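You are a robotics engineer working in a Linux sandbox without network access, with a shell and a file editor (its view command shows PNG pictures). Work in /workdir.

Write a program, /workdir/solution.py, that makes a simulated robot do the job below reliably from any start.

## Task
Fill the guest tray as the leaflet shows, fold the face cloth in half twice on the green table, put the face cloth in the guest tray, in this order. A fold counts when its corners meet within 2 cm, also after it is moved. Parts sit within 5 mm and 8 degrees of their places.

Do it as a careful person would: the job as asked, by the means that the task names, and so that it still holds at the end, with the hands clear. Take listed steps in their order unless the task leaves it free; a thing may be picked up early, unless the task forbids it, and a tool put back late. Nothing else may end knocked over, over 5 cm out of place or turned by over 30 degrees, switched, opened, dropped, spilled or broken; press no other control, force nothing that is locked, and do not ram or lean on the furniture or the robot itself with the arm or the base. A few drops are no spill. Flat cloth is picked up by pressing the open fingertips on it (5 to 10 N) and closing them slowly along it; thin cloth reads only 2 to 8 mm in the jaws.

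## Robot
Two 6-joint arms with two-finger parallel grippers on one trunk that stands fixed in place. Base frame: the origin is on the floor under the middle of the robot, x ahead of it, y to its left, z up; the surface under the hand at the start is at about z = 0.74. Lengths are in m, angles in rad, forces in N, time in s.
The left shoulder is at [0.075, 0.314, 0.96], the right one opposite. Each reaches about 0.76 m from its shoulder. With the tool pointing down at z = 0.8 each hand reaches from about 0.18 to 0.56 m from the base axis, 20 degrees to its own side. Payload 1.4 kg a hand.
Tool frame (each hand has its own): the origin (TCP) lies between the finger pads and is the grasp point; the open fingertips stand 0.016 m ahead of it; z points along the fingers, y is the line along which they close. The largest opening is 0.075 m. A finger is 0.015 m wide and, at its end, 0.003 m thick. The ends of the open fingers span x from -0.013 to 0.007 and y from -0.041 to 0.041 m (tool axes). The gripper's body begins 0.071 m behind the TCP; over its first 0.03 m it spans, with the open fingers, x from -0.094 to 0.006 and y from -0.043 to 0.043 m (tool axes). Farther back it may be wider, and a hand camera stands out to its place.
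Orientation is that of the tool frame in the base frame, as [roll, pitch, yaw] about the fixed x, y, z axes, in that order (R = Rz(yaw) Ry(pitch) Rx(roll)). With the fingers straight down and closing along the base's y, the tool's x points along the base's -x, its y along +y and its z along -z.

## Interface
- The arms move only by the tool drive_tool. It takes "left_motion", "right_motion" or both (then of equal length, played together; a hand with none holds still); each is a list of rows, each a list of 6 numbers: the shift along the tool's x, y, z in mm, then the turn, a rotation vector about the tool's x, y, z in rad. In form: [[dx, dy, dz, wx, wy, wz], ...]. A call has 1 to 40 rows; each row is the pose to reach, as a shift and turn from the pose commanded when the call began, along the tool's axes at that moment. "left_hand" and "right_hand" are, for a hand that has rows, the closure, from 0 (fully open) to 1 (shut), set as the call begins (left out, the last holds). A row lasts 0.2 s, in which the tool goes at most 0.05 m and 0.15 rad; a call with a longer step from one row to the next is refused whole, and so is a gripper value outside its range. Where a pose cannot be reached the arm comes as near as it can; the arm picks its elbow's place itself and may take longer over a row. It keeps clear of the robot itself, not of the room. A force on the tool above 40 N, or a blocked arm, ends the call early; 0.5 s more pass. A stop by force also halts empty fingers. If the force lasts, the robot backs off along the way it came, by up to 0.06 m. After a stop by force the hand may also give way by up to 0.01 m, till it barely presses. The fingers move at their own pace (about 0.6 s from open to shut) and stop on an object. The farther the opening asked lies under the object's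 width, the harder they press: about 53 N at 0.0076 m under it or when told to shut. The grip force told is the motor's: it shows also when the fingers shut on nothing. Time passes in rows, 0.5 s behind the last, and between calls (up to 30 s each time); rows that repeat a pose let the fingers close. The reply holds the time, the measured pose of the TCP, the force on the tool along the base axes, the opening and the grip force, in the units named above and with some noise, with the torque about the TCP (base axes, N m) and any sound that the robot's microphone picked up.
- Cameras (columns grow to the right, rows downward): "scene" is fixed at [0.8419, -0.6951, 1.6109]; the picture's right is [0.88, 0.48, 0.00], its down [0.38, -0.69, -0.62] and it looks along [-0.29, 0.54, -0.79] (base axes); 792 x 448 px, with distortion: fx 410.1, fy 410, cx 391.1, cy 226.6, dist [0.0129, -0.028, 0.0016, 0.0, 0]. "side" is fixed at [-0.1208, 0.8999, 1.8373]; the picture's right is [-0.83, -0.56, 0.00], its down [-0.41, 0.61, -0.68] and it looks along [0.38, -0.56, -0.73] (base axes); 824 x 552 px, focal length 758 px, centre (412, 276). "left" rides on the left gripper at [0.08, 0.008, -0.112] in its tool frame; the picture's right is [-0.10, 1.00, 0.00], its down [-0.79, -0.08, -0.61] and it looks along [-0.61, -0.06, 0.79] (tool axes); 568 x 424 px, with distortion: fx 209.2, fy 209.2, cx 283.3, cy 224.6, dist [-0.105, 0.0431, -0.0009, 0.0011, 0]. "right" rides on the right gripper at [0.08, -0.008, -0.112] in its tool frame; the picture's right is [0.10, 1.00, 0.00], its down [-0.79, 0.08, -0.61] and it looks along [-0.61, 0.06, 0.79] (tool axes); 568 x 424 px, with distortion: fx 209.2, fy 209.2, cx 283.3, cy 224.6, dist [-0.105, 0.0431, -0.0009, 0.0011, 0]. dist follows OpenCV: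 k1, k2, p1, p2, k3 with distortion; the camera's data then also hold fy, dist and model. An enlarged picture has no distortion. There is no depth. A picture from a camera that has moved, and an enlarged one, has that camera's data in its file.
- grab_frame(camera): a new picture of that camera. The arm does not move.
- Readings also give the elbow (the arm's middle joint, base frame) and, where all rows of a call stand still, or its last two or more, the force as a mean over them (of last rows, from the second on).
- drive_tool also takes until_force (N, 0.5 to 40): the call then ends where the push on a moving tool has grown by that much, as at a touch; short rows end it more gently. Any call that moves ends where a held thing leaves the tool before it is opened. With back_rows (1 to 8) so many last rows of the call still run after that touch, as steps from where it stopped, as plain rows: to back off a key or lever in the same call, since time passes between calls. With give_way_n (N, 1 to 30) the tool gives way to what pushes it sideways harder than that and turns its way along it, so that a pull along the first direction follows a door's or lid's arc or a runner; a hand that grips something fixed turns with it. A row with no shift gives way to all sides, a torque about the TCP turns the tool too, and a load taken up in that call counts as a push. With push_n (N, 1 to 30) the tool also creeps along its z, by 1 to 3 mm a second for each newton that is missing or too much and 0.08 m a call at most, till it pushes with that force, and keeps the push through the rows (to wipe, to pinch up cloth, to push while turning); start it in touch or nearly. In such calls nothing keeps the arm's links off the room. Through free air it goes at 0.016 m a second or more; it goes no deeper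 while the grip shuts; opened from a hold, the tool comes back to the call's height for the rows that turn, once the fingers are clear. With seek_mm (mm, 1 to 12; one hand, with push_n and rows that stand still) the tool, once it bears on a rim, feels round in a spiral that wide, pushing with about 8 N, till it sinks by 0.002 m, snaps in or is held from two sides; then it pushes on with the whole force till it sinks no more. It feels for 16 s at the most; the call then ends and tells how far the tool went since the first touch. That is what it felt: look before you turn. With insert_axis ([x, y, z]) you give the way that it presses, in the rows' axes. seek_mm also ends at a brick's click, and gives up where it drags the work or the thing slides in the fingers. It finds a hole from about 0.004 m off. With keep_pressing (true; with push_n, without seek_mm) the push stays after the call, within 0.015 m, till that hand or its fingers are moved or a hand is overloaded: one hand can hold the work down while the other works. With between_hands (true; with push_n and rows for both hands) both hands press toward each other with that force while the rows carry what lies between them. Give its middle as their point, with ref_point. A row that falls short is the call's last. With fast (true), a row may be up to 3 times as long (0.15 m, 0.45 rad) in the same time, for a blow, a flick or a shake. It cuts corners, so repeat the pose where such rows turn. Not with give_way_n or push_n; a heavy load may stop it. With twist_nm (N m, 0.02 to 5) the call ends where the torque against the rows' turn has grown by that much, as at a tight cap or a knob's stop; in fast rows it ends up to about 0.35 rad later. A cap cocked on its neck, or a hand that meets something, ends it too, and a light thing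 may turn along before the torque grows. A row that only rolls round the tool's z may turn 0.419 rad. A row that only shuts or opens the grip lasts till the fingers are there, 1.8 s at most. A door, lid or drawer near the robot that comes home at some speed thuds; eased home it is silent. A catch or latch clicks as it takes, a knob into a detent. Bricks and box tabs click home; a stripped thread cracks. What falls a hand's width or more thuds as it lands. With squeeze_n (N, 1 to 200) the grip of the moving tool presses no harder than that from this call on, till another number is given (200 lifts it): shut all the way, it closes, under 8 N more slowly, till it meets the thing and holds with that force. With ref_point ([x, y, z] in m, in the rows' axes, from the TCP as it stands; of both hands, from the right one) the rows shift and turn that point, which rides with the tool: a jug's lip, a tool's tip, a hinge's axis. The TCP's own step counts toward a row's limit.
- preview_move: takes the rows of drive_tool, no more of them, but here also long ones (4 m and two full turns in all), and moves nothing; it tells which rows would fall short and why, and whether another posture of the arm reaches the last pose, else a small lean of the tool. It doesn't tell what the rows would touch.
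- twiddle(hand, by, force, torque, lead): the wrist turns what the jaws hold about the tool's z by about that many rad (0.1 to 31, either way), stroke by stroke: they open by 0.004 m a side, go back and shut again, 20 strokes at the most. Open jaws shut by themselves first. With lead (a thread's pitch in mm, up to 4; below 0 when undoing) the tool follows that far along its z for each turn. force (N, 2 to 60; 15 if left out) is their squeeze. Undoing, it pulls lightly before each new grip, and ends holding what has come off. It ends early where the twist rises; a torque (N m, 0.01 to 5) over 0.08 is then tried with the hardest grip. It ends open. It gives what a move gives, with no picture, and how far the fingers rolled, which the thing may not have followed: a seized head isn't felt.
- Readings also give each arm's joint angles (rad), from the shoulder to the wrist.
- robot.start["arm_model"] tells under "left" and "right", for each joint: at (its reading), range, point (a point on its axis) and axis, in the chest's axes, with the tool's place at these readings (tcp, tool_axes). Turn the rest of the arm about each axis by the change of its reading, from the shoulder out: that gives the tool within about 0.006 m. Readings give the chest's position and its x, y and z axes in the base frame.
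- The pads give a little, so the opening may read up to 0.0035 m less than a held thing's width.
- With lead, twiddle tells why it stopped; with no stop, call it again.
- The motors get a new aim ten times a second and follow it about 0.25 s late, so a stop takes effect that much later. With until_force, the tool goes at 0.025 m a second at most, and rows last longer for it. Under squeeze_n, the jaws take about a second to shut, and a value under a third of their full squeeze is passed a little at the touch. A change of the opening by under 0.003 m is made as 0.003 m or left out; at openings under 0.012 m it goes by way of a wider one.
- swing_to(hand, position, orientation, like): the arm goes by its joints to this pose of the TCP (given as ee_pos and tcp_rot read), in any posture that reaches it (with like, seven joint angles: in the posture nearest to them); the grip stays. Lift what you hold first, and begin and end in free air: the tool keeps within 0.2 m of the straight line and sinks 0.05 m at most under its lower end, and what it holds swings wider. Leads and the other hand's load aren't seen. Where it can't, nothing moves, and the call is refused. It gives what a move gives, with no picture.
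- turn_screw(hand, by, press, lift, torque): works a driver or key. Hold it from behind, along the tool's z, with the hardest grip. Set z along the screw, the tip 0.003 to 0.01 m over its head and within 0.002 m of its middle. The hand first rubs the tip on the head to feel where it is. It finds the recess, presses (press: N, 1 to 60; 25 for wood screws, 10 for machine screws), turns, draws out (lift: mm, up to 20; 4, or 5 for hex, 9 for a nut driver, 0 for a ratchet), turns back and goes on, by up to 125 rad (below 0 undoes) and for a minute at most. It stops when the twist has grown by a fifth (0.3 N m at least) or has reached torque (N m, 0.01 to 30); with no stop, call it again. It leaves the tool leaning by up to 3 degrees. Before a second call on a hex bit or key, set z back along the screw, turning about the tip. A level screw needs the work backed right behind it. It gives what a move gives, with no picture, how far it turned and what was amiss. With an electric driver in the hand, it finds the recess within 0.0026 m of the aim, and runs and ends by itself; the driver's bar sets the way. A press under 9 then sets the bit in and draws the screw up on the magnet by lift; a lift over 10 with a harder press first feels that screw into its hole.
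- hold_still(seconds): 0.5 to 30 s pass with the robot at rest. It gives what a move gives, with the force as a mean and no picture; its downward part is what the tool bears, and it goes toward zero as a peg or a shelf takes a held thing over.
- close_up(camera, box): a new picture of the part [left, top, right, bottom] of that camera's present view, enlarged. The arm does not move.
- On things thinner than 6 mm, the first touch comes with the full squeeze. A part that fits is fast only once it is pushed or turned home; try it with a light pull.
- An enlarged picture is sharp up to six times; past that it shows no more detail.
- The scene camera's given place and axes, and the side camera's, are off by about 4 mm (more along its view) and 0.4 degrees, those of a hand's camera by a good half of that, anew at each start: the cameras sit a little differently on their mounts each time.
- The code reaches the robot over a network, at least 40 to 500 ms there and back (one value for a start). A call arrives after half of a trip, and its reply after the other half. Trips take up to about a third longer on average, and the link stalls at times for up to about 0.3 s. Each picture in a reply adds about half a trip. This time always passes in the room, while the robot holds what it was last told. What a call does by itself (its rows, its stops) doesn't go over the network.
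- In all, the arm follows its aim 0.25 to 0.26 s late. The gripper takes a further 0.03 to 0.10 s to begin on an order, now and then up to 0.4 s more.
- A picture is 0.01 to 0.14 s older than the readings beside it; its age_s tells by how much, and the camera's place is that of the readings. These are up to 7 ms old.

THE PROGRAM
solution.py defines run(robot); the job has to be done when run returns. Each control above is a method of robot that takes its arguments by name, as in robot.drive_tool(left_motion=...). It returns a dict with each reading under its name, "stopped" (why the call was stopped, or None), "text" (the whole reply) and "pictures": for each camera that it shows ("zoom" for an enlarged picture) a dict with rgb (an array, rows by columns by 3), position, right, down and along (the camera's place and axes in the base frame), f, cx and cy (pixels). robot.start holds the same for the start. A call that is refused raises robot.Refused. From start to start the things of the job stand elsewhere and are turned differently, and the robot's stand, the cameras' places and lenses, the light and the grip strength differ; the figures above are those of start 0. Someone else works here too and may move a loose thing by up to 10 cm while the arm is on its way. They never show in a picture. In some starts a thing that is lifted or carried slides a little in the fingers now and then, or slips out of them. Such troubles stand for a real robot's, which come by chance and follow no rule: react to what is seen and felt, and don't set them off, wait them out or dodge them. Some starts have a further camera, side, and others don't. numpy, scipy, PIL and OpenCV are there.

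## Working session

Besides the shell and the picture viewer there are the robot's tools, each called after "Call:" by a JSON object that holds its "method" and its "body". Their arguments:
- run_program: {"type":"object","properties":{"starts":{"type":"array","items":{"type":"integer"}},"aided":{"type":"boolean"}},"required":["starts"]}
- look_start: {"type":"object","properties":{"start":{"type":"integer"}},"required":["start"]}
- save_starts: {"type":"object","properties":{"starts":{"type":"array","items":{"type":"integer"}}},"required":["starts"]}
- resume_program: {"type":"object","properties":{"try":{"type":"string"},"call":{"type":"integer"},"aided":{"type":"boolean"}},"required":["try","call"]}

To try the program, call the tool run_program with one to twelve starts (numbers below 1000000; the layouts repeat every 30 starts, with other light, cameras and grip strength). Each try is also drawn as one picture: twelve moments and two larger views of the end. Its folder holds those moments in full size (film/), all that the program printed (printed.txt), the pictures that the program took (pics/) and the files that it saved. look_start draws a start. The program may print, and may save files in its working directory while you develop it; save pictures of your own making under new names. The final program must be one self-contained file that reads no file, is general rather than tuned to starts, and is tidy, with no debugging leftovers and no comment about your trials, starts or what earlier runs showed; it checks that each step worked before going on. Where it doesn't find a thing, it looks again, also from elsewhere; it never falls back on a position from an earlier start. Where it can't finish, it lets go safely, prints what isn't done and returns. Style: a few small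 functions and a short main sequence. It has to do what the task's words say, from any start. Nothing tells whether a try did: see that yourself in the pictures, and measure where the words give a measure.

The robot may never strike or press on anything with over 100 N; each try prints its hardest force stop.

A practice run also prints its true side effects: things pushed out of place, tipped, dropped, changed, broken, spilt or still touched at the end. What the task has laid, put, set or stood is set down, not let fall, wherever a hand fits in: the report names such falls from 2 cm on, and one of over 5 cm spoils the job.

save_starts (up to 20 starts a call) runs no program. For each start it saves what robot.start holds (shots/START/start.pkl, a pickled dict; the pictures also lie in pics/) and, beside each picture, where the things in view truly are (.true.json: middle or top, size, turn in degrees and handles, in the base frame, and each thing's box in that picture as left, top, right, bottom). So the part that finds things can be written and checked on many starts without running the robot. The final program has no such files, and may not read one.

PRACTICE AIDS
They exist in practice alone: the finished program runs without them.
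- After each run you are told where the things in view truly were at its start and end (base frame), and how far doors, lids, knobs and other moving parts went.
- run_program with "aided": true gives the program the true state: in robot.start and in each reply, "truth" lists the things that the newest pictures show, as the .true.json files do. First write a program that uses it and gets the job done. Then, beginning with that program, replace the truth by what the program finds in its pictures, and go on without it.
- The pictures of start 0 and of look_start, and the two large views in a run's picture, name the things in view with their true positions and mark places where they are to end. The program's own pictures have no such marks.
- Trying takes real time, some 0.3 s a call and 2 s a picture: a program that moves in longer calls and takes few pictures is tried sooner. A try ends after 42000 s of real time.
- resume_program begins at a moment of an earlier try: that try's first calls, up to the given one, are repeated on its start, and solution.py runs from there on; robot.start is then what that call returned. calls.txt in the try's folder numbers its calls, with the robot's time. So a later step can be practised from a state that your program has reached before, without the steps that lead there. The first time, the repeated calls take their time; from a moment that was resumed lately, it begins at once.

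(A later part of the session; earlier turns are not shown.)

```bash
cd /workdir; mkdir -p v; python3 - <<'E'
import json,glob,pickle
for s in range(20,40):
    T={}
    for f in glob.glob(f'shots/{s}/pics/*.true.json'):
        for t in json.load(open(f))['things']:
            T[(t['name'],'top' in t)]=t
    d=pickle.load(open(f'shots/{s}/start.pkl','rb'))
    print('==',s,list(d['pictures']),[ (k[0].split()[-1],t.get('centre',t.get('top'))[:2],t.get('yaw') if 'tray' in k[0] else '') for k,t in T.items()])
for s in range(40):
    d=pickle.load(open(f'shots/{s}/start.pkl','rb'))
    P=d['pictures']
    print(s,[(c,P[c]['position'].round(2).tolist(),P[c]['f'],P[c]['rgb'].shape[:2]) for c in ('scene','side') if c in P], P['left']['f'],P['left']['rgb'].shape)
from PIL import Image
import numpy as np
for k in range(2):
    im=Image.new('RGB',(792*2,448*3))
    for i in range(6):
        d=pickle.load(open(f'shots/{k*6+i}/start.pkl','rb'))
        im.paste(Image.fromarray(d['pictures']['scene']['rgb']),((i%2)*792,(i//2)*448))
    im.save(f'v/scenes{k}.png')
E
```

```text
== 20 ['scene', 'right', 'left', 'side'] [('tray', [0.511, -0.137], -175.0), ('dish', [0.398, 0.449], ''), ('soap', [0.385, 0.308], ''), ('pot', [0.756, 0.228], ''), ('candle', [0.43, 0.121], ''), ('tube', [0.493, 0.439], ''), ('cloth', [0.539, 0.159], ''), ('table', [0.66, 0.1], ''), ('tray', [0.506, -0.086], -175.0)]
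== 21 ['scene', 'right', 'left', 'side'] [('tray', [0.461, -0.327], -70.0), ('dish', [0.605, 0.008], ''), ('soap', [0.348, 0.121], ''), ('pot', [0.564, 0.208], ''), ('candle', [0.298, 0.204], ''), ('tube', [0.377, 0.182], ''), ('cloth', [0.471, 0.015], ''), ('table', [0.61, -0.1], ''), ('tray', [0.412, -0.345], -70.0)]
== 22 ['scene', 'right', 'left', 'side'] [('tray', [0.474, -0.166], -91.0), ('dish', [0.622, 0.175], ''), ('soap', [0.588, 0.367], ''), ('pot', [0.747, 0.36], ''), ('candle', [0.4, 0.172], ''), ('tube', [0.494, 0.341], ''), ('cloth', [0.489, 0.059], ''), ('table', [0.61, 0.0], ''), ('tray', [0.422, -0.165], -91.0)]
== 23 ['scene', 'right', 'left', 'side'] [('tray', [0.452, -0.282], -110.0), ('dish', [0.583, -0.029], ''), ('soap', [0.609, 0.143], ''), ('pot', [0.53, 0.222], ''), ('candle', [0.531, 0.065], ''), ('tube', [0.464, 0.229], ''), ('cloth', [0.431, 0.058], ''), ('table', [0.56, -0.05], ''), ('tray', [0.403, -0.264], -110.0)]
== 24 ['scene', 'right', 'left', 'side'] [('tray', [0.479, -0.2], 116.0), ('dish', [0.292, 0.375], ''), ('soap', [0.74, 0.303], ''), ('pot', [0.375, 0.445], ''), ('candle', [0.29, 0.273], ''), ('tube', [0.503, 0.329], ''), ('cloth', [0.439, 0.109], ''), ('table', [0.56, 0.05], ''), ('tray', [0.526, -0.177], 116.0)]
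== 25 ['scene', 'right', 'left', 'side'] [('tray', [0.475, -0.345], 139.0), ('dish', [0.361, 0.287], ''), ('soap', [0.368, 0.133], ''), ('pot', [0.667, 0.073], ''), ('candle', [0.544, 0.214], ''), ('tube', [0.427, 0.138], ''), ('cloth', [0.489, -0.041], ''), ('table', [0.61, -0.1], ''), ('tray', [0.509, -0.306], 139.0)]
== 26 ['scene', 'right', 'left', 'side'] [('tray', [0.367, -0.219], 71.0), ('dish', [0.437, 0.389], ''), ('soap', [0.264, 0.113], ''), ('pot', [0.357, 0.262], ''), ('candle', [0.529, 0.336], ''), ('tube', [0.27, 0.278], ''), ('cloth', [0.41, 0.095], ''), ('table', [0.51, 0.05], ''), ('tray', [0.416, -0.235], 71.0), ('leaflet', [0.719, -0.009], -96.0)]
== 27 ['scene', 'right', 'left', 'side'] [('tray', [0.422, -0.247], 15.0), ('dish', [0.429, 0.193], ''), ('soap', [0.739, 0.375], ''), ('pot', [0.513, 0.299], ''), ('candle', [0.296, 0.375], ''), ('tube', [0.315, 0.229], ''), ('cloth', [0.503, 0.076], ''), ('table', [0.61, 0.0], ''), ('tray', [0.435, -0.297], 15.0)]
== 28 ['scene', 'right', 'left', 'side'] [('tray', [0.444, -0.147], 111.0), ('dish', [0.559, 0.431], ''), ('soap', [0.333, 0.455], ''), ('pot', [0.584, 0.323], ''), ('candle', [0.258, 0.408], ''), ('tube', [0.433, 0.416], ''), ('cloth', [0.414, 0.146], ''), ('table', [0.56, 0.1], ''), ('tray', [0.493, -0.129], 111.0)]
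== 29 ['scene', 'right', 'left', 'side'] [('tray', [0.425, -0.279], -73.0), ('dish', [0.651, 0.261], ''), ('soap', [0.494, 0.012], ''), ('pot', [0.214, 0.154], ''), ('candle', [0.532, 0.197], ''), ('tube', [0.413, 0.295], ''), ('cloth', [0.361, 0.053], ''), ('table', [0.51, -0.05], ''), ('tray', [0.375, -0.294], -73.0)]
== 30 ['scene', 'right', 'left', 'side'] [('tray', [0.494, -0.181], 104.0), ('dish', [0.315, 0.438], ''), ('soap', [0.547, 0.342], ''), ('pot', [0.645, 0.225], ''), ('candle', [0.38, 0.326], ''), ('tube', [0.373, 0.241], ''), ('cloth', [0.483, 0.064], ''), ('table', [0.61, 0.05], ''), ('tray', [0.545, -0.169], 104.0)]
== 31 ['scene', 'right', 'left', 'side'] [('tray', [0.424, -0.289], -80.0), ('dish', [0.579, 0.086], ''), ('soap', [0.298, 0.025], ''), ('pot', [0.536, 0.176], ''), ('candle', [0.723, 0.288], ''), ('tube', [0.294, 0.165], ''), ('cloth', [0.439, 0.009], ''), ('table', [0.56, -0.05], ''), ('tray', [0.373, -0.298], -80.0)]
== 32 ['scene', 'right', 'left', 'side'] [('tray', [0.522, -0.146], 103.0), ('dish', [0.659, 0.437], ''), ('soap', [0.313, 0.382], ''), ('pot', [0.537, 0.484], ''), ('candle', [0.368, 0.18], ''), ('tube', [0.462, 0.41], ''), ('cloth', [0.516, 0.185], ''), ('table', [0.61, 0.1], ''), ('tray', [0.572, -0.134], 103.0)]
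== 33 ['scene', 'right', 'left', 'side'] [('tray', [0.475, -0.27], 176.0), ('dish', [0.513, 0.249], ''), ('soap', [0.409, 0.286], ''), ('pot', [0.323, 0.177], ''), ('candle', [0.33, 0.036], ''), ('tube', [0.404, 0.182], ''), ('cloth', [0.453, 0.048], ''), ('table', [0.61, -0.05], ''), ('tray', [0.478, -0.218], 176.0)]
== 34 ['scene', 'right', 'left', 'side'] [('tray', [0.476, -0.182], -89.0), ('dish', [0.53, 0.209], ''), ('soap', [0.311, 0.183], ''), ('pot', [0.539, 0.307], ''), ('candle', [0.332, 0.373], ''), ('tube', [0.391, 0.212], ''), ('cloth', [0.439, 0.059], ''), ('table', [0.56, 0.0], ''), ('tray', [0.424, -0.183], -89.0)]
== 35 ['scene', 'right', 'left', 'side'] [('tray', [0.514, -0.254], 116.0), ('dish', [0.642, 0.275], ''), ('soap', [0.39, 0.206], ''), ('pot', [0.595, 0.081], ''), ('candle', [0.495, 0.369], ''), ('tube', [0.553, 0.281], ''), ('cloth', [0.489, 0.059], ''), ('table', [0.61, 0.0], ''), ('tray', [0.561, -0.231], 116.0)]
== 36 ['scene', 'right', 'left', 'side'] [('tray', [0.49, -0.192], 168.0), ('dish', [0.748, 0.284], ''), ('soap', [0.634, 0.195], ''), ('pot', [0.694, 0.431], ''), ('candle', [0.386, 0.182], ''), ('tube', [0.422, 0.314], ''), ('cloth', [0.539, 0.109], ''), ('table', [0.66, 0.05], ''), ('tray', [0.501, -0.142], 168.0)]
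== 37 ['scene', 'right', 'left', 'side'] [('tray', [0.494, -0.202], -70.0), ('dish', [0.515, 0.358], ''), ('soap', [0.33, 0.288], ''), ('pot', [0.596, 0.236], ''), ('candle', [0.444, 0.223], ''), ('tube', [0.38, 0.367], ''), ('cloth', [0.545, 0.084], ''), ('table', [0.61, 0.05], ''), ('tray', [0.445, -0.22], -70.0)]
== 38 ['scene', 'right', 'left', 'side'] [('tray', [0.547, -0.289], 82.0), ('dish', [0.65, 0.159], ''), ('soap', [0.567, 0.23], ''), ('pot', [0.397, 0.037], ''), ('candle', [0.433, 0.182], ''), ('tube', [0.527, 0.144], ''), ('cloth', [0.539, -0.041], ''), ('table', [0.66, -0.1], ''), ('tray', [0.599, -0.296], 82.0)]
== 39 ['scene', 'right', 'left', 'side'] [('tray', [0.431, -0.243], 40.0), ('dish', [0.551, 0.252], ''), ('soap', [0.528, 0.135], ''), ('pot', [0.621, 0.37], ''), ('candle', [0.476, 0.332], ''), ('tube', [0.415, 0.324], ''), ('cloth', [0.439, 0.059], ''), ('table', [0.56, 0.0], ''), ('tray', [0.465, -0.282], 40.0)]
0 [('scene', [0.84, -0.7, 1.61], 410.1, (448, 792)), ('side', [-0.12, 0.9, 1.84], 758.3, (552, 824))] 209.2 (424, 568, 3)
1 [('scene', [1.19, 0.49, 1.58], 554.3, (448, 792)), ('side', [0.15, -0.05, 1.97], 695.9, (552, 824))] 209.2 (424, 568, 3)
2 [('scene', [1.09, -0.48, 1.65], 396.2, (448, 792)), ('side', [-0.19, -0.58, 2.0], 758.3, (552, 824))] 209.2 (424, 568, 3)
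3 [('scene', [1.11, 0.65, 1.56], 603.2, (448, 792)), ('side', [-0.08, -0.88, 1.11], 618.4, (552, 824))] 209.2 (424, 568, 3)
4 [('scene', [0.8, -0.86, 1.48], 454.5, (448, 792)), ('side', [0.11, -0.19, 1.93], 673.1, (552, 824))] 209.2 (424, 568, 3)
5 [('scene', [1.22, -0.52, 1.57], 410.6, (448, 792)), ('side', [0.22, 0.23, 1.93], 521.7, (552, 824))] 209.2 (424, 568, 3)
6 [('scene', [0.15, -0.37, 1.78], 603.4, (448, 792)), ('side', [0.73, 0.05, 1.99], 758.3, (552, 824))] 209.2 (424, 568, 3)
7 [('scene', [0.88, 0.84, 1.63], 603.4, (448, 792)), ('side', [0.13, -0.95, 1.11], 719.4, (552, 824))] 209.2 (424, 568, 3)
8 [('scene', [1.11, -0.73, 1.62], 397.0, (448, 792)), ('side', [0.16, 0.62, 1.62], 554.1, (552, 824))] 209.2 (424, 568, 3)
9 [('scene', [0.51, -0.9, 1.46], 557.3, (448, 792)), ('side', [-0.9, -1.35, 2.1], 758.3, (552, 824))] 209.2 (424, 568, 3)
10 [('scene', [1.24, -0.31, 1.68], 437.7, (448, 792)), ('side', [-0.38, -0.86, 2.17], 758.3, (552, 824))] 209.2 (424, 568, 3)
11 [('scene', [1.42, -0.17, 1.92], 568.0, (448, 792)), ('side', [0.03, -0.41, 1.8], 710.2, (552, 824))] 209.2 (424, 568, 3)
12 [('scene', [1.31, 0.36, 2.03], 603.4, (448, 792)), ('side', [0.15, 0.75, 1.64], 566.4, (552, 824))] 209.2 (424, 568, 3)
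13 [('scene', [1.14, -0.41, 1.71], 433.7, (448, 792)), ('side', [0.15, -0.13, 1.89], 680.7, (552, 824))] 209.2 (424, 568, 3)
14 [('scene', [0.78, -0.67, 1.75], 410.6, (448, 792)), ('side', [0.2, -0.92, 1.48], 754.9, (552, 824))] 209.2 (424, 568, 3)
15 [('scene', [1.23, -0.54, 1.49], 420.3, (448, 792)), ('side', [-0.03, -1.6, 1.27], 758.3, (552, 824))] 209.2 (424, 568, 3)
16 [('scene', [0.21, 0.62, 1.78], 437.0, (448, 792)), ('side', [0.82, -0.03, 1.94], 487.8, (552, 824))] 209.2 (424, 568, 3)
17 [('scene', [0.23, 0.55, 1.81], 570.7, (448, 792)), ('side', [0.21, -0.16, 1.96], 681.0, (552, 824))] 209.2 (424, 568, 3)
18 [('scene', [0.25, -0.92, 1.43], 603.4, (448, 792)), ('side', [0.16, -0.18, 1.91], 680.5, (552, 824))] 209.2 (424, 568, 3)
19 [('scene', [1.24, -0.4, 1.63], 442.4, (448, 792)), ('side', [-0.61, 1.29, 1.58], 758.3, (552, 824))] 209.2 (424, 568, 3)
20 [('scene', [1.0, -0.69, 1.53], 412.0, (448, 792)), ('side', [-0.17, 1.43, 1.95], 758.3, (552, 824))] 209.2 (424, 568, 3)
21 [('scene', [1.22, -0.54, 1.65], 405.3, (448, 792)), ('side', [0.17, -0.27, 1.96], 758.3, (552, 824))] 209.2 (424, 568, 3)
22 [('scene', [0.13, 0.59, 1.78], 459.6, (448, 792)), ('side', [0.54, 0.15, 2.02], 553.9, (552, 824))] 209.2 (424, 568, 3)
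23 [('scene', [1.17, -0.62, 1.54], 445.2, (448, 792)), ('side', [0.13, -0.02, 1.91], 717.0, (552, 824))] 209.2 (424, 568, 3)
24 [('scene', [1.24, 0.12, 1.73], 572.6, (448, 792)), ('side', [0.25, -0.79, 1.45], 738.5, (552, 824))] 209.2 (424, 568, 3)
25 [('scene', [1.23, -0.63, 1.56], 405.1, (448, 792)), ('side', [0.01, -0.79, 1.56], 644.1, (552, 824))] 209.2 (424, 568, 3)
26 [('scene', [0.96, 0.48, 1.76], 581.8, (448, 792)), ('side', [0.04, -0.02, 1.92], 758.3, (552, 824))] 209.2 (424, 568, 3)
27 [('scene', [0.01, -0.31, 1.79], 578.6, (448, 792)), ('side', [0.68, 0.02, 1.99], 578.3, (552, 824))] 209.2 (424, 568, 3)
28 [('scene', [1.26, -0.11, 1.67], 442.5, (448, 792)), ('side', [0.16, 0.02, 1.96], 663.2, (552, 824))] 209.2 (424, 568, 3)
29 [('scene', [1.2, -0.19, 1.69], 494.7, (448, 792)), ('side', [0.15, -0.27, 1.9], 704.8, (552, 824))] 209.2 (424, 568, 3)
30 [('scene', [-0.09, 1.08, 1.58], 603.4, (448, 792)), ('side', [0.98, 0.22, 1.88], 721.3, (552, 824))] 209.2 (424, 568, 3)
31 [('scene', [1.05, -0.37, 1.8], 398.0, (448, 792)), ('side', [0.15, -0.19, 1.96], 692.0, (552, 824))] 209.2 (424, 568, 3)
32 [('scene', [1.39, 0.95, 1.73], 603.4, (448, 792)), ('side', [0.23, 0.24, 1.99], 483.4, (552, 824))] 209.2 (424, 568, 3)
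33 [('scene', [0.96, -0.77, 1.6], 386.3, (448, 792)), ('side', [0.13, -0.14, 1.91], 681.4, (552, 824))] 209.2 (424, 568, 3)
34 [('scene', [0.82, 0.8, 1.61], 603.4, (448, 792)), ('side', [-0.51, 1.06, 2.09], 758.3, (552, 824))] 209.2 (424, 568, 3)
35 [('scene', [1.51, 0.86, 1.63], 603.4, (448, 792)), ('side', [0.2, 0.06, 1.97], 723.1, (552, 824))] 209.2 (424, 568, 3)
36 [('scene', [0.19, -0.42, 1.77], 603.4, (448, 792)), ('side', [0.67, 0.24, 1.96], 613.8, (552, 824))] 209.2 (424, 568, 3)
37 [('scene', [0.94, -0.74, 1.54], 409.6, (448, 792)), ('side', [0.19, -0.1, 1.97], 705.1, (552, 824))] 209.2 (424, 568, 3)
38 [('scene', [0.76, -0.85, 1.64], 423.7, (448, 792)), ('side', [-0.24, -1.25, 2.0], 758.3, (552, 824))] 209.2 (424, 568, 3)
39 [('scene', [1.09, -0.6, 1.59], 431.7, (448, 792)), ('side', [0.2, -0.06, 1.94], 674.9, (552, 824))] 209.2 (424, 568, 3)
```

View /workdir/v/scenes0.png

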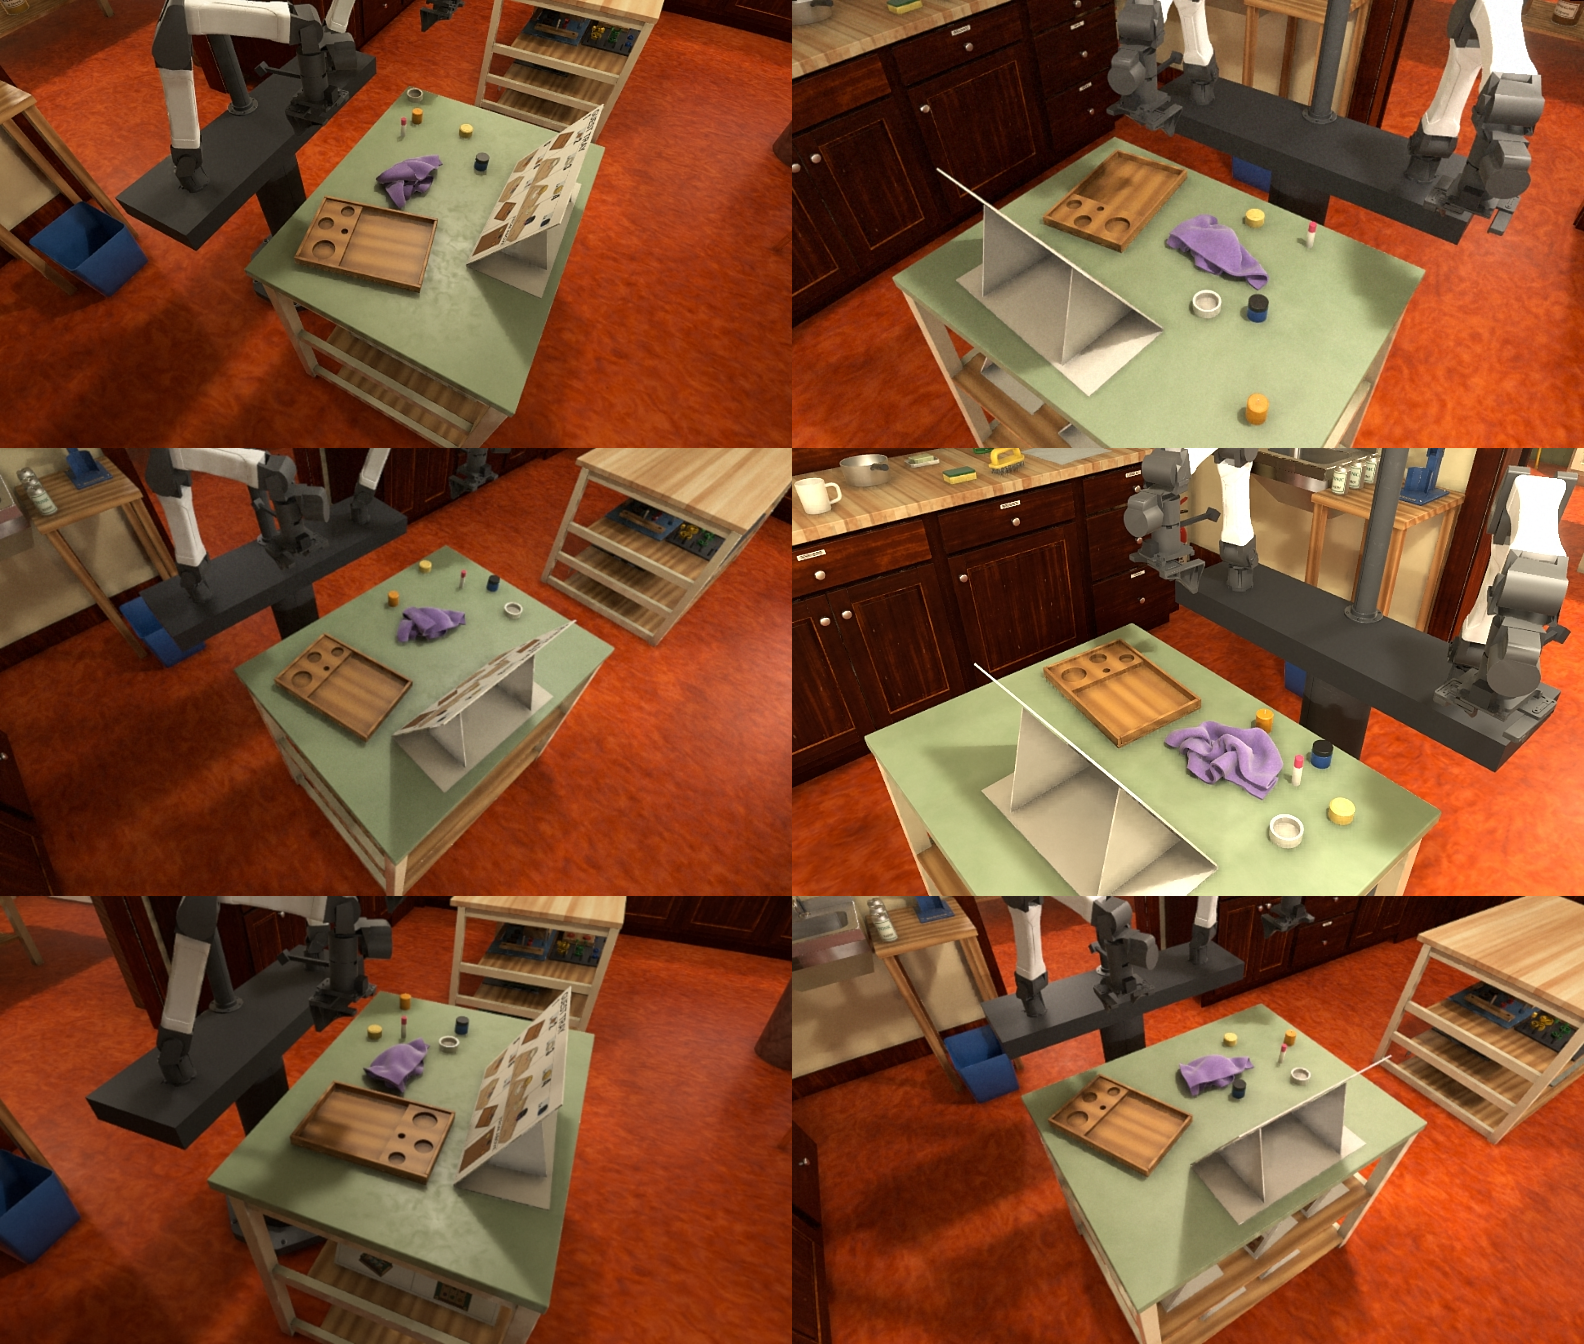

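```bash
cd /workdir; cat > solution.py <<'E'
import numpy as np, cv2, pickle
def proj(p,X):
    X=np.atleast_2d(X)-p['position']
    x=X@p['right']/(X@p['along']); y=X@p['down']/(X@p['along'])
    return np.c_[x*p['f']+p['cx'],y*p['f']+p['cy']]
def run(robot):
    s=robot.start
    print(s.get('truth'))
    print([a for a in dir(robot) if not a.startswith('_')])
    T={t['name']:t for t in s['truth'] if 'centre' in t} if isinstance(s['truth'],list) else None
    tab=[t for t in s['truth'] if t['name']=='green table'][0]
    p=s['pictures']['side']
    def cu(cam,c,r):
        p=s['pictures'][cam]
        u=proj(p,c)[0]; d=(np.array(c)-p['position'])@p['along']; R=r*p['f']/d
        h,w=p['rgb'].shape[:2]
        box=[max(0,int(u[0]-R*1.3)),max(0,int(u[1]-R)),min(w,int(u[0]+R*1.3)),min(h,int(u[1]+R))]
        o=robot.close_up(camera=cam,box=box)
        z=o['pictures']['zoom']
        print(box,{a:(b if a!='rgb' else b.shape) for a,b in z.items()}); print(o['text'][:300]); print(list(o))
    c=T['guest tray leaflet']['centre'] if 'guest tray leaflet' in T else [tab['top'][0]+0.19,tab['top'][1],0.87]
    cu('side',c,0.22)
    cu('side',T['guest tray']['centre'],0.18)
    cu('scene',T['face cloth']['centre'],0.13)
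    cu('side',T['face cloth']['centre'],0.13)
    cu('side',T['lip balm tube']['centre'],0.07)
E
```

```text
(no output)
```

Call:
{"method": "run_program", "body": {"starts": [0,1,18], "aided": true}}

```text
start 0: the program ran to its end; ended at 1 s after 5 calls; force stops 0; side effects: none; picture: runs/003_start0/film.png
truly, at the start (base frame, m): guest tray middle [0.494, -0.181, 0.753], turned 104.0 degrees; round soap dish middle [0.315, 0.438, 0.751], turned 122.0 degrees; round honey soap middle [0.547, 0.342, 0.754], turned -68.0 degrees; hand salve pot middle [0.645, 0.225, 0.761], turned -125.0 degrees; votive candle middle [0.38, 0.326, 0.765], turned -129.0 degrees; lip balm tube middle [0.373, 0.241, 0.773], turned -109.0 degrees; face cloth middle [0.483, 0.064, 0.763], its own corners [[0.505, 0.058, 0.743], [0.509, -0.043, 0.747], [0.458, 0.081, 0.798], [0.541, 0.178, 0.743]], 24% lying open; green table top [0.61, 0.05, 0.74], turned -90.0 degrees; guest tray top [0.545, -0.169, 0.746], turned 104.0 degrees
truly, at the end (base frame, m): guest tray middle [0.494, -0.181, 0.753], turned 104.0 degrees; round soap dish middle [0.315, 0.438, 0.751], turned 122.0 degrees; round honey soap middle [0.547, 0.342, 0.754], turned -68.0 degrees; hand salve pot middle [0.645, 0.225, 0.761], turned -125.0 degrees; votive candle middle [0.38, 0.326, 0.765], turned -129.0 degrees; lip balm tube middle [0.373, 0.241, 0.773], turned -109.0 degrees; face cloth middle [0.483, 0.064, 0.763], its own corners [[0.505, 0.058, 0.743], [0.509, -0.043, 0.747], [0.458, 0.081, 0.798], [0.541, 0.178, 0.743]], 24% lying open; green table top [0.61, 0.05, 0.74], turned -90.0 degrees; guest tray top [0.545, -0.169, 0.746], turned 104.0 degrees
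], [0.517, 0.195, 0.745], [0.403, 0.016, 0.757], [0.509, -0.043, 0.747]], 'top_z': 0.804, 'own_corners': [[0.505, 0.058, 0.743], [0.509, -0.043, 0.747], [0.458, 0.081, 0.798], [0.541, 0.178, 0.743]], 'lies_open': 0.24}, {'name': 'green table', 'top': [0.61, 0.05, 0.74], 'size': [0.88, 0.68], 'yaw': -90.0}, {'name': 'guest tray', 'top': [0.545, -0.169, 0.746], 'size': [0.2, 0.2], 'yaw': 104.0}]
['Refused', 'start']
[130, 53, 411, 270] {'position': array([-0.1208,  0.8999,  1.8373]), 'right': array([-0.8282, -0.5605,  0.    ]), 'down': array([-0.4098,  0.6055, -0.6823]), 'along': array([ 0.3824, -0.565 , -0.7311]), 'f': 1929.0, 'cx': 771.9, 'cy': 567.3, 'age_s': 0.063, 'rgb': (552, 824, 3)}
2.54 times; it has an f, cx and cy of its own
['stopped', 'text', '2.54 times; it has an f, cx and cy of its own', 'truth', 'pictures']
[348, 115, 565, 282] {'position': array([-0.1208,  0.8999,  1.8373]), 'right': array([-0.8282, -0.5605,  0.    ]), 'down': array([-0.4098,  0.6055, -0.6823]), 'along': array([ 0.3824, -0.565 , -0.7311]), 'f': 2506.5, 'cx': 264.9, 'cy': 532.2, 'age_s': 0.084, 'rgb': (552, 824, 3)}
3.31 times; it has an f, cx and cy of its own
['stopped', 'text', '3.31 times; it has an f, cx and cy of its own', 'truth', 'pictures']
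[349, 133, 466, 223] {'position': array([ 0.8419, -0.6951,  1.6109]), 'right': array([0.878 , 0.4787, 0.    ]), 'down': array([ 0.3773, -0.692 , -0.6154]), 'along': array([-0.2946,  0.5403, -0.7882]), 'f': 2035.6, 'cx': 314.5, 'cy': 464.7, 'age_s': 0.079, 'rgb': (447, 792, 3)}
4.96 times; it has an f, cx and cy of its own
['stopped', 'text', '4.96 times; it has an f, cx and cy of its own', 'truth', 'pictures']
[309, 199, 482, 331] {'position': array([-0.1208,  0.8999,  1.8373]), 'right': array([-0.8282, -0.5605,  0.    ]), 'down': array([-0.4098,  0.6055, -0.6823]), 'along': array([ 0.3824, -0.565 , -0.7311]), 'f': 3171.1, 'cx': 481.0, 'cy': 322.0, 'age_s': 0.054, 'rgb': (552, 824, 3)}
4.18 times; it has an f, cx and cy of its own
['stopped', 'text', '4.18 times; it has an f, cx and cy of its own', 'truth', 'pictures']
[338, 307, 441, 386] {'position': array([-0.1208,  0.8999,  1.8373]), 'right': array([-0.8282, -0.5605,  0.    ]), 'down': array([-0.4098,  0.6055, -0.6823]), 'along': array([ 0.3824, -0.565 , -0.7311]), 'f': 5298.5, 'cx': 569.2, 'cy': -216.6, 'age_s': 0.091, 'rgb': (552, 824, 3)}
6.99 times; it has an f, cx and cy of its own
['stopped', 'text', '6.99 times; it has an f, cx and cy of its own', 'truth', 'pictures']

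start 1: the program ran to its end; ended at 2 s after 5 calls; force stops 0; side effects: none; picture: runs/003_start1/film.png
truly, at the start (base frame, m): guest tray middle [0.424, -0.289, 0.753], turned -80.0 degrees; round soap dish middle [0.579, 0.086, 0.751], turned -13.0 degrees; round honey soap middle [0.298, 0.025, 0.754], turned -94.0 degrees; hand salve pot middle [0.536, 0.176, 0.761], turned 9.0 degrees; votive candle middle [0.723, 0.288, 0.765], turned -126.0 degrees; lip balm tube middle [0.294, 0.165, 0.773], turned -80.0 degrees; face cloth middle [0.439, 0.009, 0.761], its own corners [[0.457, 0.0, 0.743], [0.485, -0.09, 0.751], [0.476, -0.089, 0.771], [0.479, 0.144, 0.743]], 26% lying open; green table top [0.56, -0.05, 0.74], turned -90.0 degrees; guest tray top [0.373, -0.298, 0.746], turned -80.0 degrees; guest tray leaflet middle [0.754, -0.163, 0.873], turned -94.0 degrees
truly, at the end (base frame, m): guest tray middle [0.424, -0.289, 0.753], turned -80.0 degrees; round soap dish middle [0.579, 0.086, 0.751], turned -13.0 degrees; round honey soap middle [0.298, 0.025, 0.754], turned -94.0 degrees; hand salve pot middle [0.536, 0.176, 0.761], turned 9.0 degrees; votive candle middle [0.723, 0.288, 0.765], turned -126.0 degrees; lip balm tube middle [0.294, 0.165, 0.773], turned -80.0 degrees; face cloth middle [0.439, 0.009, 0.761], its own corners [[0.457, 0.0, 0.743], [0.485, -0.09, 0.751], [0.476, -0.089, 0.771], [0.479, 0.144, 0.743]], 26% lying open; green table top [0.56, -0.05, 0.74], turned -90.0 degrees; guest tray top [0.373, -0.298, 0.746], turned -80.0 degrees; guest tray leaflet middle [0.754, -0.163, 0.873], turned -94.0 degrees
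51], [0.476, -0.089, 0.771], [0.479, 0.144, 0.743]], 'lies_open': 0.26}, {'name': 'green table', 'top': [0.56, -0.05, 0.74], 'size': [0.88, 0.68], 'yaw': -90.0}, {'name': 'guest tray', 'top': [0.373, -0.298, 0.746], 'size': [0.2, 0.2], 'yaw': -80.0}, {'name': 'guest tray leaflet', 'centre': [0.754, -0.163, 0.873], 'size': [0.42, 0.193, 0.265], 'yaw': -94.0, 'tilt': 0, 'foot_top_z': [0.74, 1.005]}]
['Refused', 'start']
[407, 0, 740, 228] {'position': array([ 0.1509, -0.0453,  1.9739]), 'right': array([ 0.2724, -0.9622,  0.    ]), 'down': array([-0.9402, -0.2662, -0.2128]), 'along': array([ 0.2047,  0.058 , -0.9771]), 'f': 1684.9, 'cx': 21.0, 'cy': 668.2, 'age_s': 0.046, 'rgb': (552, 824, 3)}
2.42 times; it has an f, cx and cy of its own
['stopped', 'text', '2.42 times; it has an f, cx and cy of its own', 'truth', 'pictures']
[454, 212, 717, 415] {'position': array([ 0.1509, -0.0453,  1.9739]), 'right': array([ 0.2724, -0.9622,  0.    ]), 'down': array([-0.9402, -0.2662, -0.2128]), 'along': array([ 0.2047,  0.058 , -0.9771]), 'f': 1892.4, 'cx': -59.8, 'cy': 174.0, 'age_s': 0.032, 'rgb': (552, 824, 3)}
2.72 times; it has an f, cx and cy of its own
['stopped', 'text', '2.72 times; it has an f, cx and cy of its own', 'truth', 'pictures']
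[346, 186, 501, 305] {'position': array([1.1884, 0.4896, 1.5838]), 'right': array([-0.6051,  0.7961,  0.    ]), 'down': array([ 0.5202,  0.3954, -0.757 ]), 'along': array([-0.6027, -0.4581, -0.6534]), 'f': 2083.6, 'cx': 274.1, 'cy': 152.6, 'age_s': 0.043, 'rgb': (447, 792, 3)}
3.76 times; it has an f, cx and cy of its own
['stopped', 'text', '3.76 times; it has an f, cx and cy of its own', 'truth', 'pictures']
[332, 188, 520, 333] {'position': array([ 0.1509, -0.0453,  1.9739]), 'right': array([ 0.2724, -0.9622,  0.    ]), 'down': array([-0.9402, -0.2662, -0.2128]), 'along': array([ 0.2047,  0.058 , -0.9771]), 'f': 2649.3, 'cx': 358.7, 'cy': 335.0, 'age_s': 0.047, 'rgb': (552, 824, 3)}
3.81 times; it has an f, cx and cy of its own
['stopped', 'text', '3.81 times; it has an f, cx and cy of its own', 'truth', 'pictures']
[266, 273, 370, 353] {'position': array([ 0.1509, -0.0453,  1.9739]), 'right': array([ 0.2724, -0.9622,  0.    ]), 'down': array([-0.9402, -0.2662, -0.2128]), 'along': array([ 0.2047,  0.058 , -0.9771]), 'f': 4801.9, 'cx': 1060.6, 'cy': 20.7, 'age_s': 0.04, 'rgb': (552, 824, 3)}
6.90 times; it has an f, cx and cy of its own
['stopped', 'text', '6.90 times; it has an f, cx and cy of its own', 'truth', 'pictures']

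start 18: the program ran to its end; ended at 1 s after 5 calls; force stops 0; side effects: none; picture: runs/003_start18/film.png
truly, at the start (base frame, m): guest tray middle [0.44, -0.262, 0.753], turned 81.0 degrees; round soap dish middle [0.316, 0.028, 0.751], turned -87.0 degrees; round honey soap middle [0.635, 0.315, 0.754], turned -66.0 degrees; hand salve pot middle [0.547, 0.244, 0.761], turned -178.0 degrees; votive candle middle [0.537, -0.075, 0.765], turned 43.0 degrees; lip balm tube middle [0.33, 0.22, 0.773], turned -108.0 degrees; face cloth middle [0.426, 0.032, 0.759], its own corners [[0.473, 0.024, 0.743], [0.5, -0.073, 0.745], [0.355, 0.078, 0.767], [0.467, 0.167, 0.743]], 34% lying open; green table top [0.56, -0.05, 0.74], turned -90.0 degrees; guest tray top [0.491, -0.271, 0.746], turned 81.0 degrees; guest tray leaflet middle [0.754, -0.055, 0.873], turned -87.0 degrees
truly, at the end (base frame, m): guest tray middle [0.44, -0.262, 0.753], turned 81.0 degrees; round soap dish middle [0.316, 0.028, 0.751], turned -87.0 degrees; round honey soap middle [0.635, 0.315, 0.754], turned -66.0 degrees; hand salve pot middle [0.547, 0.244, 0.761], turned -178.0 degrees; votive candle middle [0.537, -0.075, 0.765], turned 43.0 degrees; lip balm tube middle [0.33, 0.22, 0.773], turned -108.0 degrees; face cloth middle [0.426, 0.032, 0.759], its own corners [[0.473, 0.024, 0.743], [0.5, -0.073, 0.745], [0.355, 0.078, 0.767], [0.467, 0.167, 0.743]], 34% lying open; green table top [0.56, -0.05, 0.74], turned -90.0 degrees; guest tray top [0.491, -0.271, 0.746], turned 81.0 degrees; guest tray leaflet middle [0.754, -0.055, 0.873], turned -87.0 degrees
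 [0.355, 0.078, 0.767], [0.467, 0.167, 0.743]], 'lies_open': 0.34}, {'name': 'green table', 'top': [0.56, -0.05, 0.74], 'size': [0.88, 0.68], 'yaw': -90.0}, {'name': 'guest tray', 'top': [0.491, -0.271, 0.746], 'size': [0.2, 0.2], 'yaw': 81.0}, {'name': 'guest tray leaflet', 'centre': [0.754, -0.055, 0.873], 'size': [0.42, 0.193, 0.265], 'yaw': -87.0, 'tilt': 0, 'foot_top_z': [0.74, 1.005]}]
['Refused', 'start']
[340, 38, 672, 293] {'position': array([ 0.1619, -0.1809,  1.9059]), 'right': array([ 0.4634, -0.8862,  0.    ]), 'down': array([-0.8314, -0.4347, -0.3462]), 'along': array([ 0.3068,  0.1604, -0.9382]), 'f': 1473.0, 'cx': 208.5, 'cy': 515.2, 'age_s': 0.056, 'rgb': (552, 824, 3)}
2.16 times; it has an f, cx and cy of its own
['stopped', 'text', '2.16 times; it has an f, cx and cy of its own', 'truth', 'pictures']
[392, 289, 668, 501] {'position': array([ 0.1619, -0.1809,  1.9059]), 'right': array([ 0.4634, -0.8862,  0.    ]), 'down': array([-0.8314, -0.4347, -0.3462]), 'along': array([ 0.3068,  0.1604, -0.9382]), 'f': 1771.8, 'cx': 104.8, 'cy': -33.8, 'age_s': 0.101, 'rgb': (552, 824, 3)}
2.60 times; it has an f, cx and cy of its own
['stopped', 'text', '2.60 times; it has an f, cx and cy of its own', 'truth', 'pictures']
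[197, 187, 373, 322] {'position': array([ 0.2509, -0.9158,  1.4344]), 'right': array([ 0.9229, -0.385 ,  0.    ]), 'down': array([-0.2093, -0.5017, -0.8394]), 'along': array([ 0.3232,  0.7747, -0.5436]), 'f': 1998.3, 'cx': 747.0, 'cy': 131.2, 'age_s': 0.055, 'rgb': (447, 792, 3)}
3.31 times; it has an f, cx and cy of its own
['stopped', 'text', '3.31 times; it has an f, cx and cy of its own', 'truth', 'pictures']
[277, 250, 470, 398] {'position': array([ 0.1619, -0.1809,  1.9059]), 'right': array([ 0.4634, -0.8862,  0.    ]), 'down': array([-0.8314, -0.4347, -0.3462]), 'along': array([ 0.3068,  0.1604, -0.9382]), 'f': 2538.0, 'cx': 555.6, 'cy': 97.0, 'age_s': 0.074, 'rgb': (552, 824, 3)}
3.73 times; it has an f, cx and cy of its own
['stopped', 'text', '3.73 times; it has an f, cx and cy of its own', 'truth', 'pictures']
[199, 280, 304, 361] {'position': array([ 0.1619, -0.1809,  1.9059]), 'right': array([ 0.4634, -0.8862,  0.    ]), 'down': array([-0.8314, -0.4347, -0.3462]), 'along': array([ 0.3068,  0.1604, -0.9382]), 'f': 4637.4, 'cx': 1505.8, 'cy': -27.3, 'age_s': 0.078, 'rgb': (552, 824, 3)}
6.81 times; it has an f, cx and cy of its own
['stopped', 'text', '6.81 times; it has an f, cx and cy of its own', 'truth', 'pictures']
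```

```bash
cd /workdir; ls runs/003_start0 runs/003_start0/*/; cat runs/003_start0/calls.txt; cat > mont.py <<'E'
import sys
from PIL import Image
def mont(files,out,cols=2,scale=1.0):
    ims=[Image.open(f).convert('RGB') if isinstance(f,str) else Image.fromarray(f) for f in files]
    ims=[i.resize((int(i.width*scale),int(i.height*scale)),Image.LANCZOS) for i in ims]
    w=max(i.width for i in ims);h=max(i.height for i in ims)
    rows=(len(ims)+cols-1)//cols
    im=Image.new('RGB',(w*cols,h*rows))
    for k,i in enumerate(ims): im.paste(i,((k%cols)*w,(k//cols)*h))
    im.save(out)
if __name__=='__main__':
    mont(sys.argv[4:],sys.argv[1],int(sys.argv[2]),float(sys.argv[3]))
E
python3 mont.py v/a.png 2 1 runs/003_start0/pics/001_*.png runs/003_start1/pics/001_*.png runs/003_start18/pics/001_*.png runs/003_start18/pics/002_*.png
```

```text
runs/003_start0:
calls.txt
film
film.png
pics
printed.txt
solution.py

runs/003_start0/film/:
00_0s.png
01_0s.png
02_0s.png
03_0s.png
04_0s.png
05_0s.png
06_1s.png
07_1s.png
08_1s.png
09_1s.png
10_1s.png
11_1s.png

runs/003_start0/pics/:
000_left.json
000_left.png
000_right.json
000_right.png
000_scene.json
000_scene.png
000_side.json
000_side.png
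001_zoom.json
001_zoom.png
002_zoom.json
002_zoom.png
003_zoom.json
003_zoom.png
004_zoom.json
004_zoom.png
005_zoom.json
005_zoom.png
1 0.1 s close_up
2 0.3 s close_up
3 0.5 s close_up
4 0.7 s close_up
5 0.9 s close_up
```

View /workdir/v/a.png

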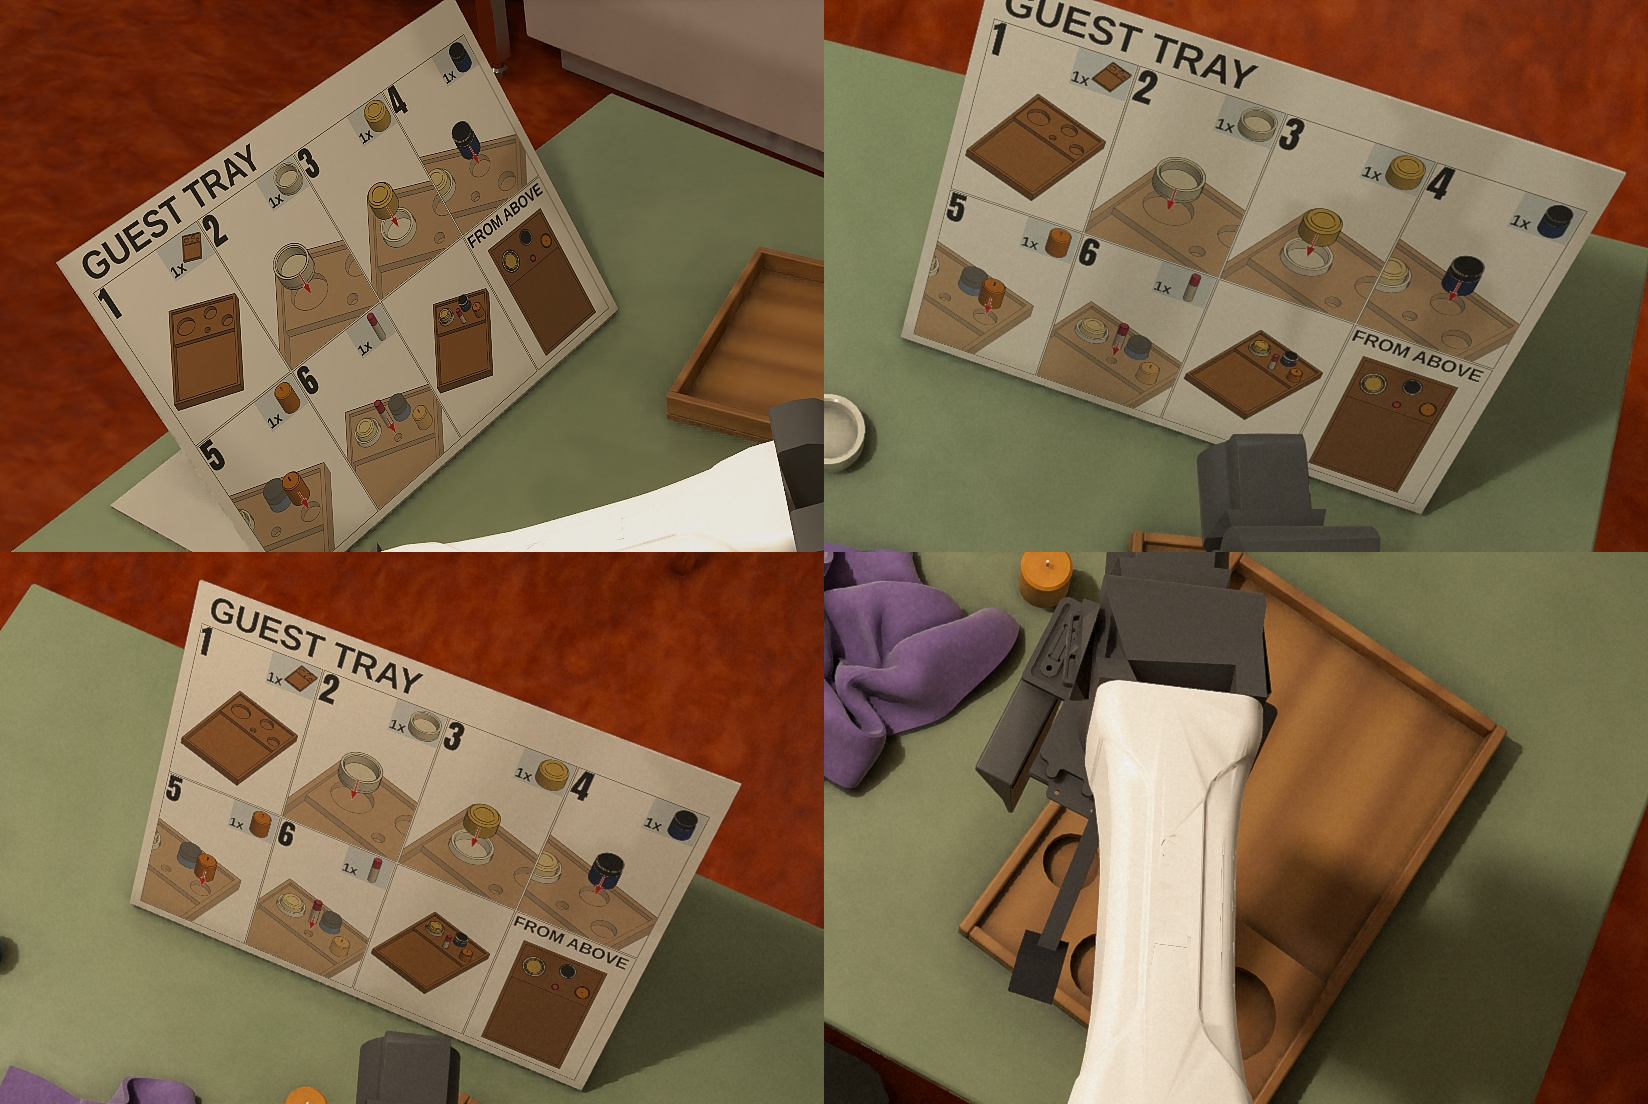

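```bash
cd /workdir; python3 mont.py v/a.png 2 0.9 runs/003_start0/pics/003_*.png runs/003_start1/pics/004_*.png runs/003_start0/pics/005_*.png runs/003_start18/pics/004_*.png; python3 -c "
from PIL import Image
print(Image.open('runs/003_start0/film.png').size, Image.open('runs/003_start0/film/00_0s.png').size)"
```

```text
(1280, 1000) (640, 400)
```

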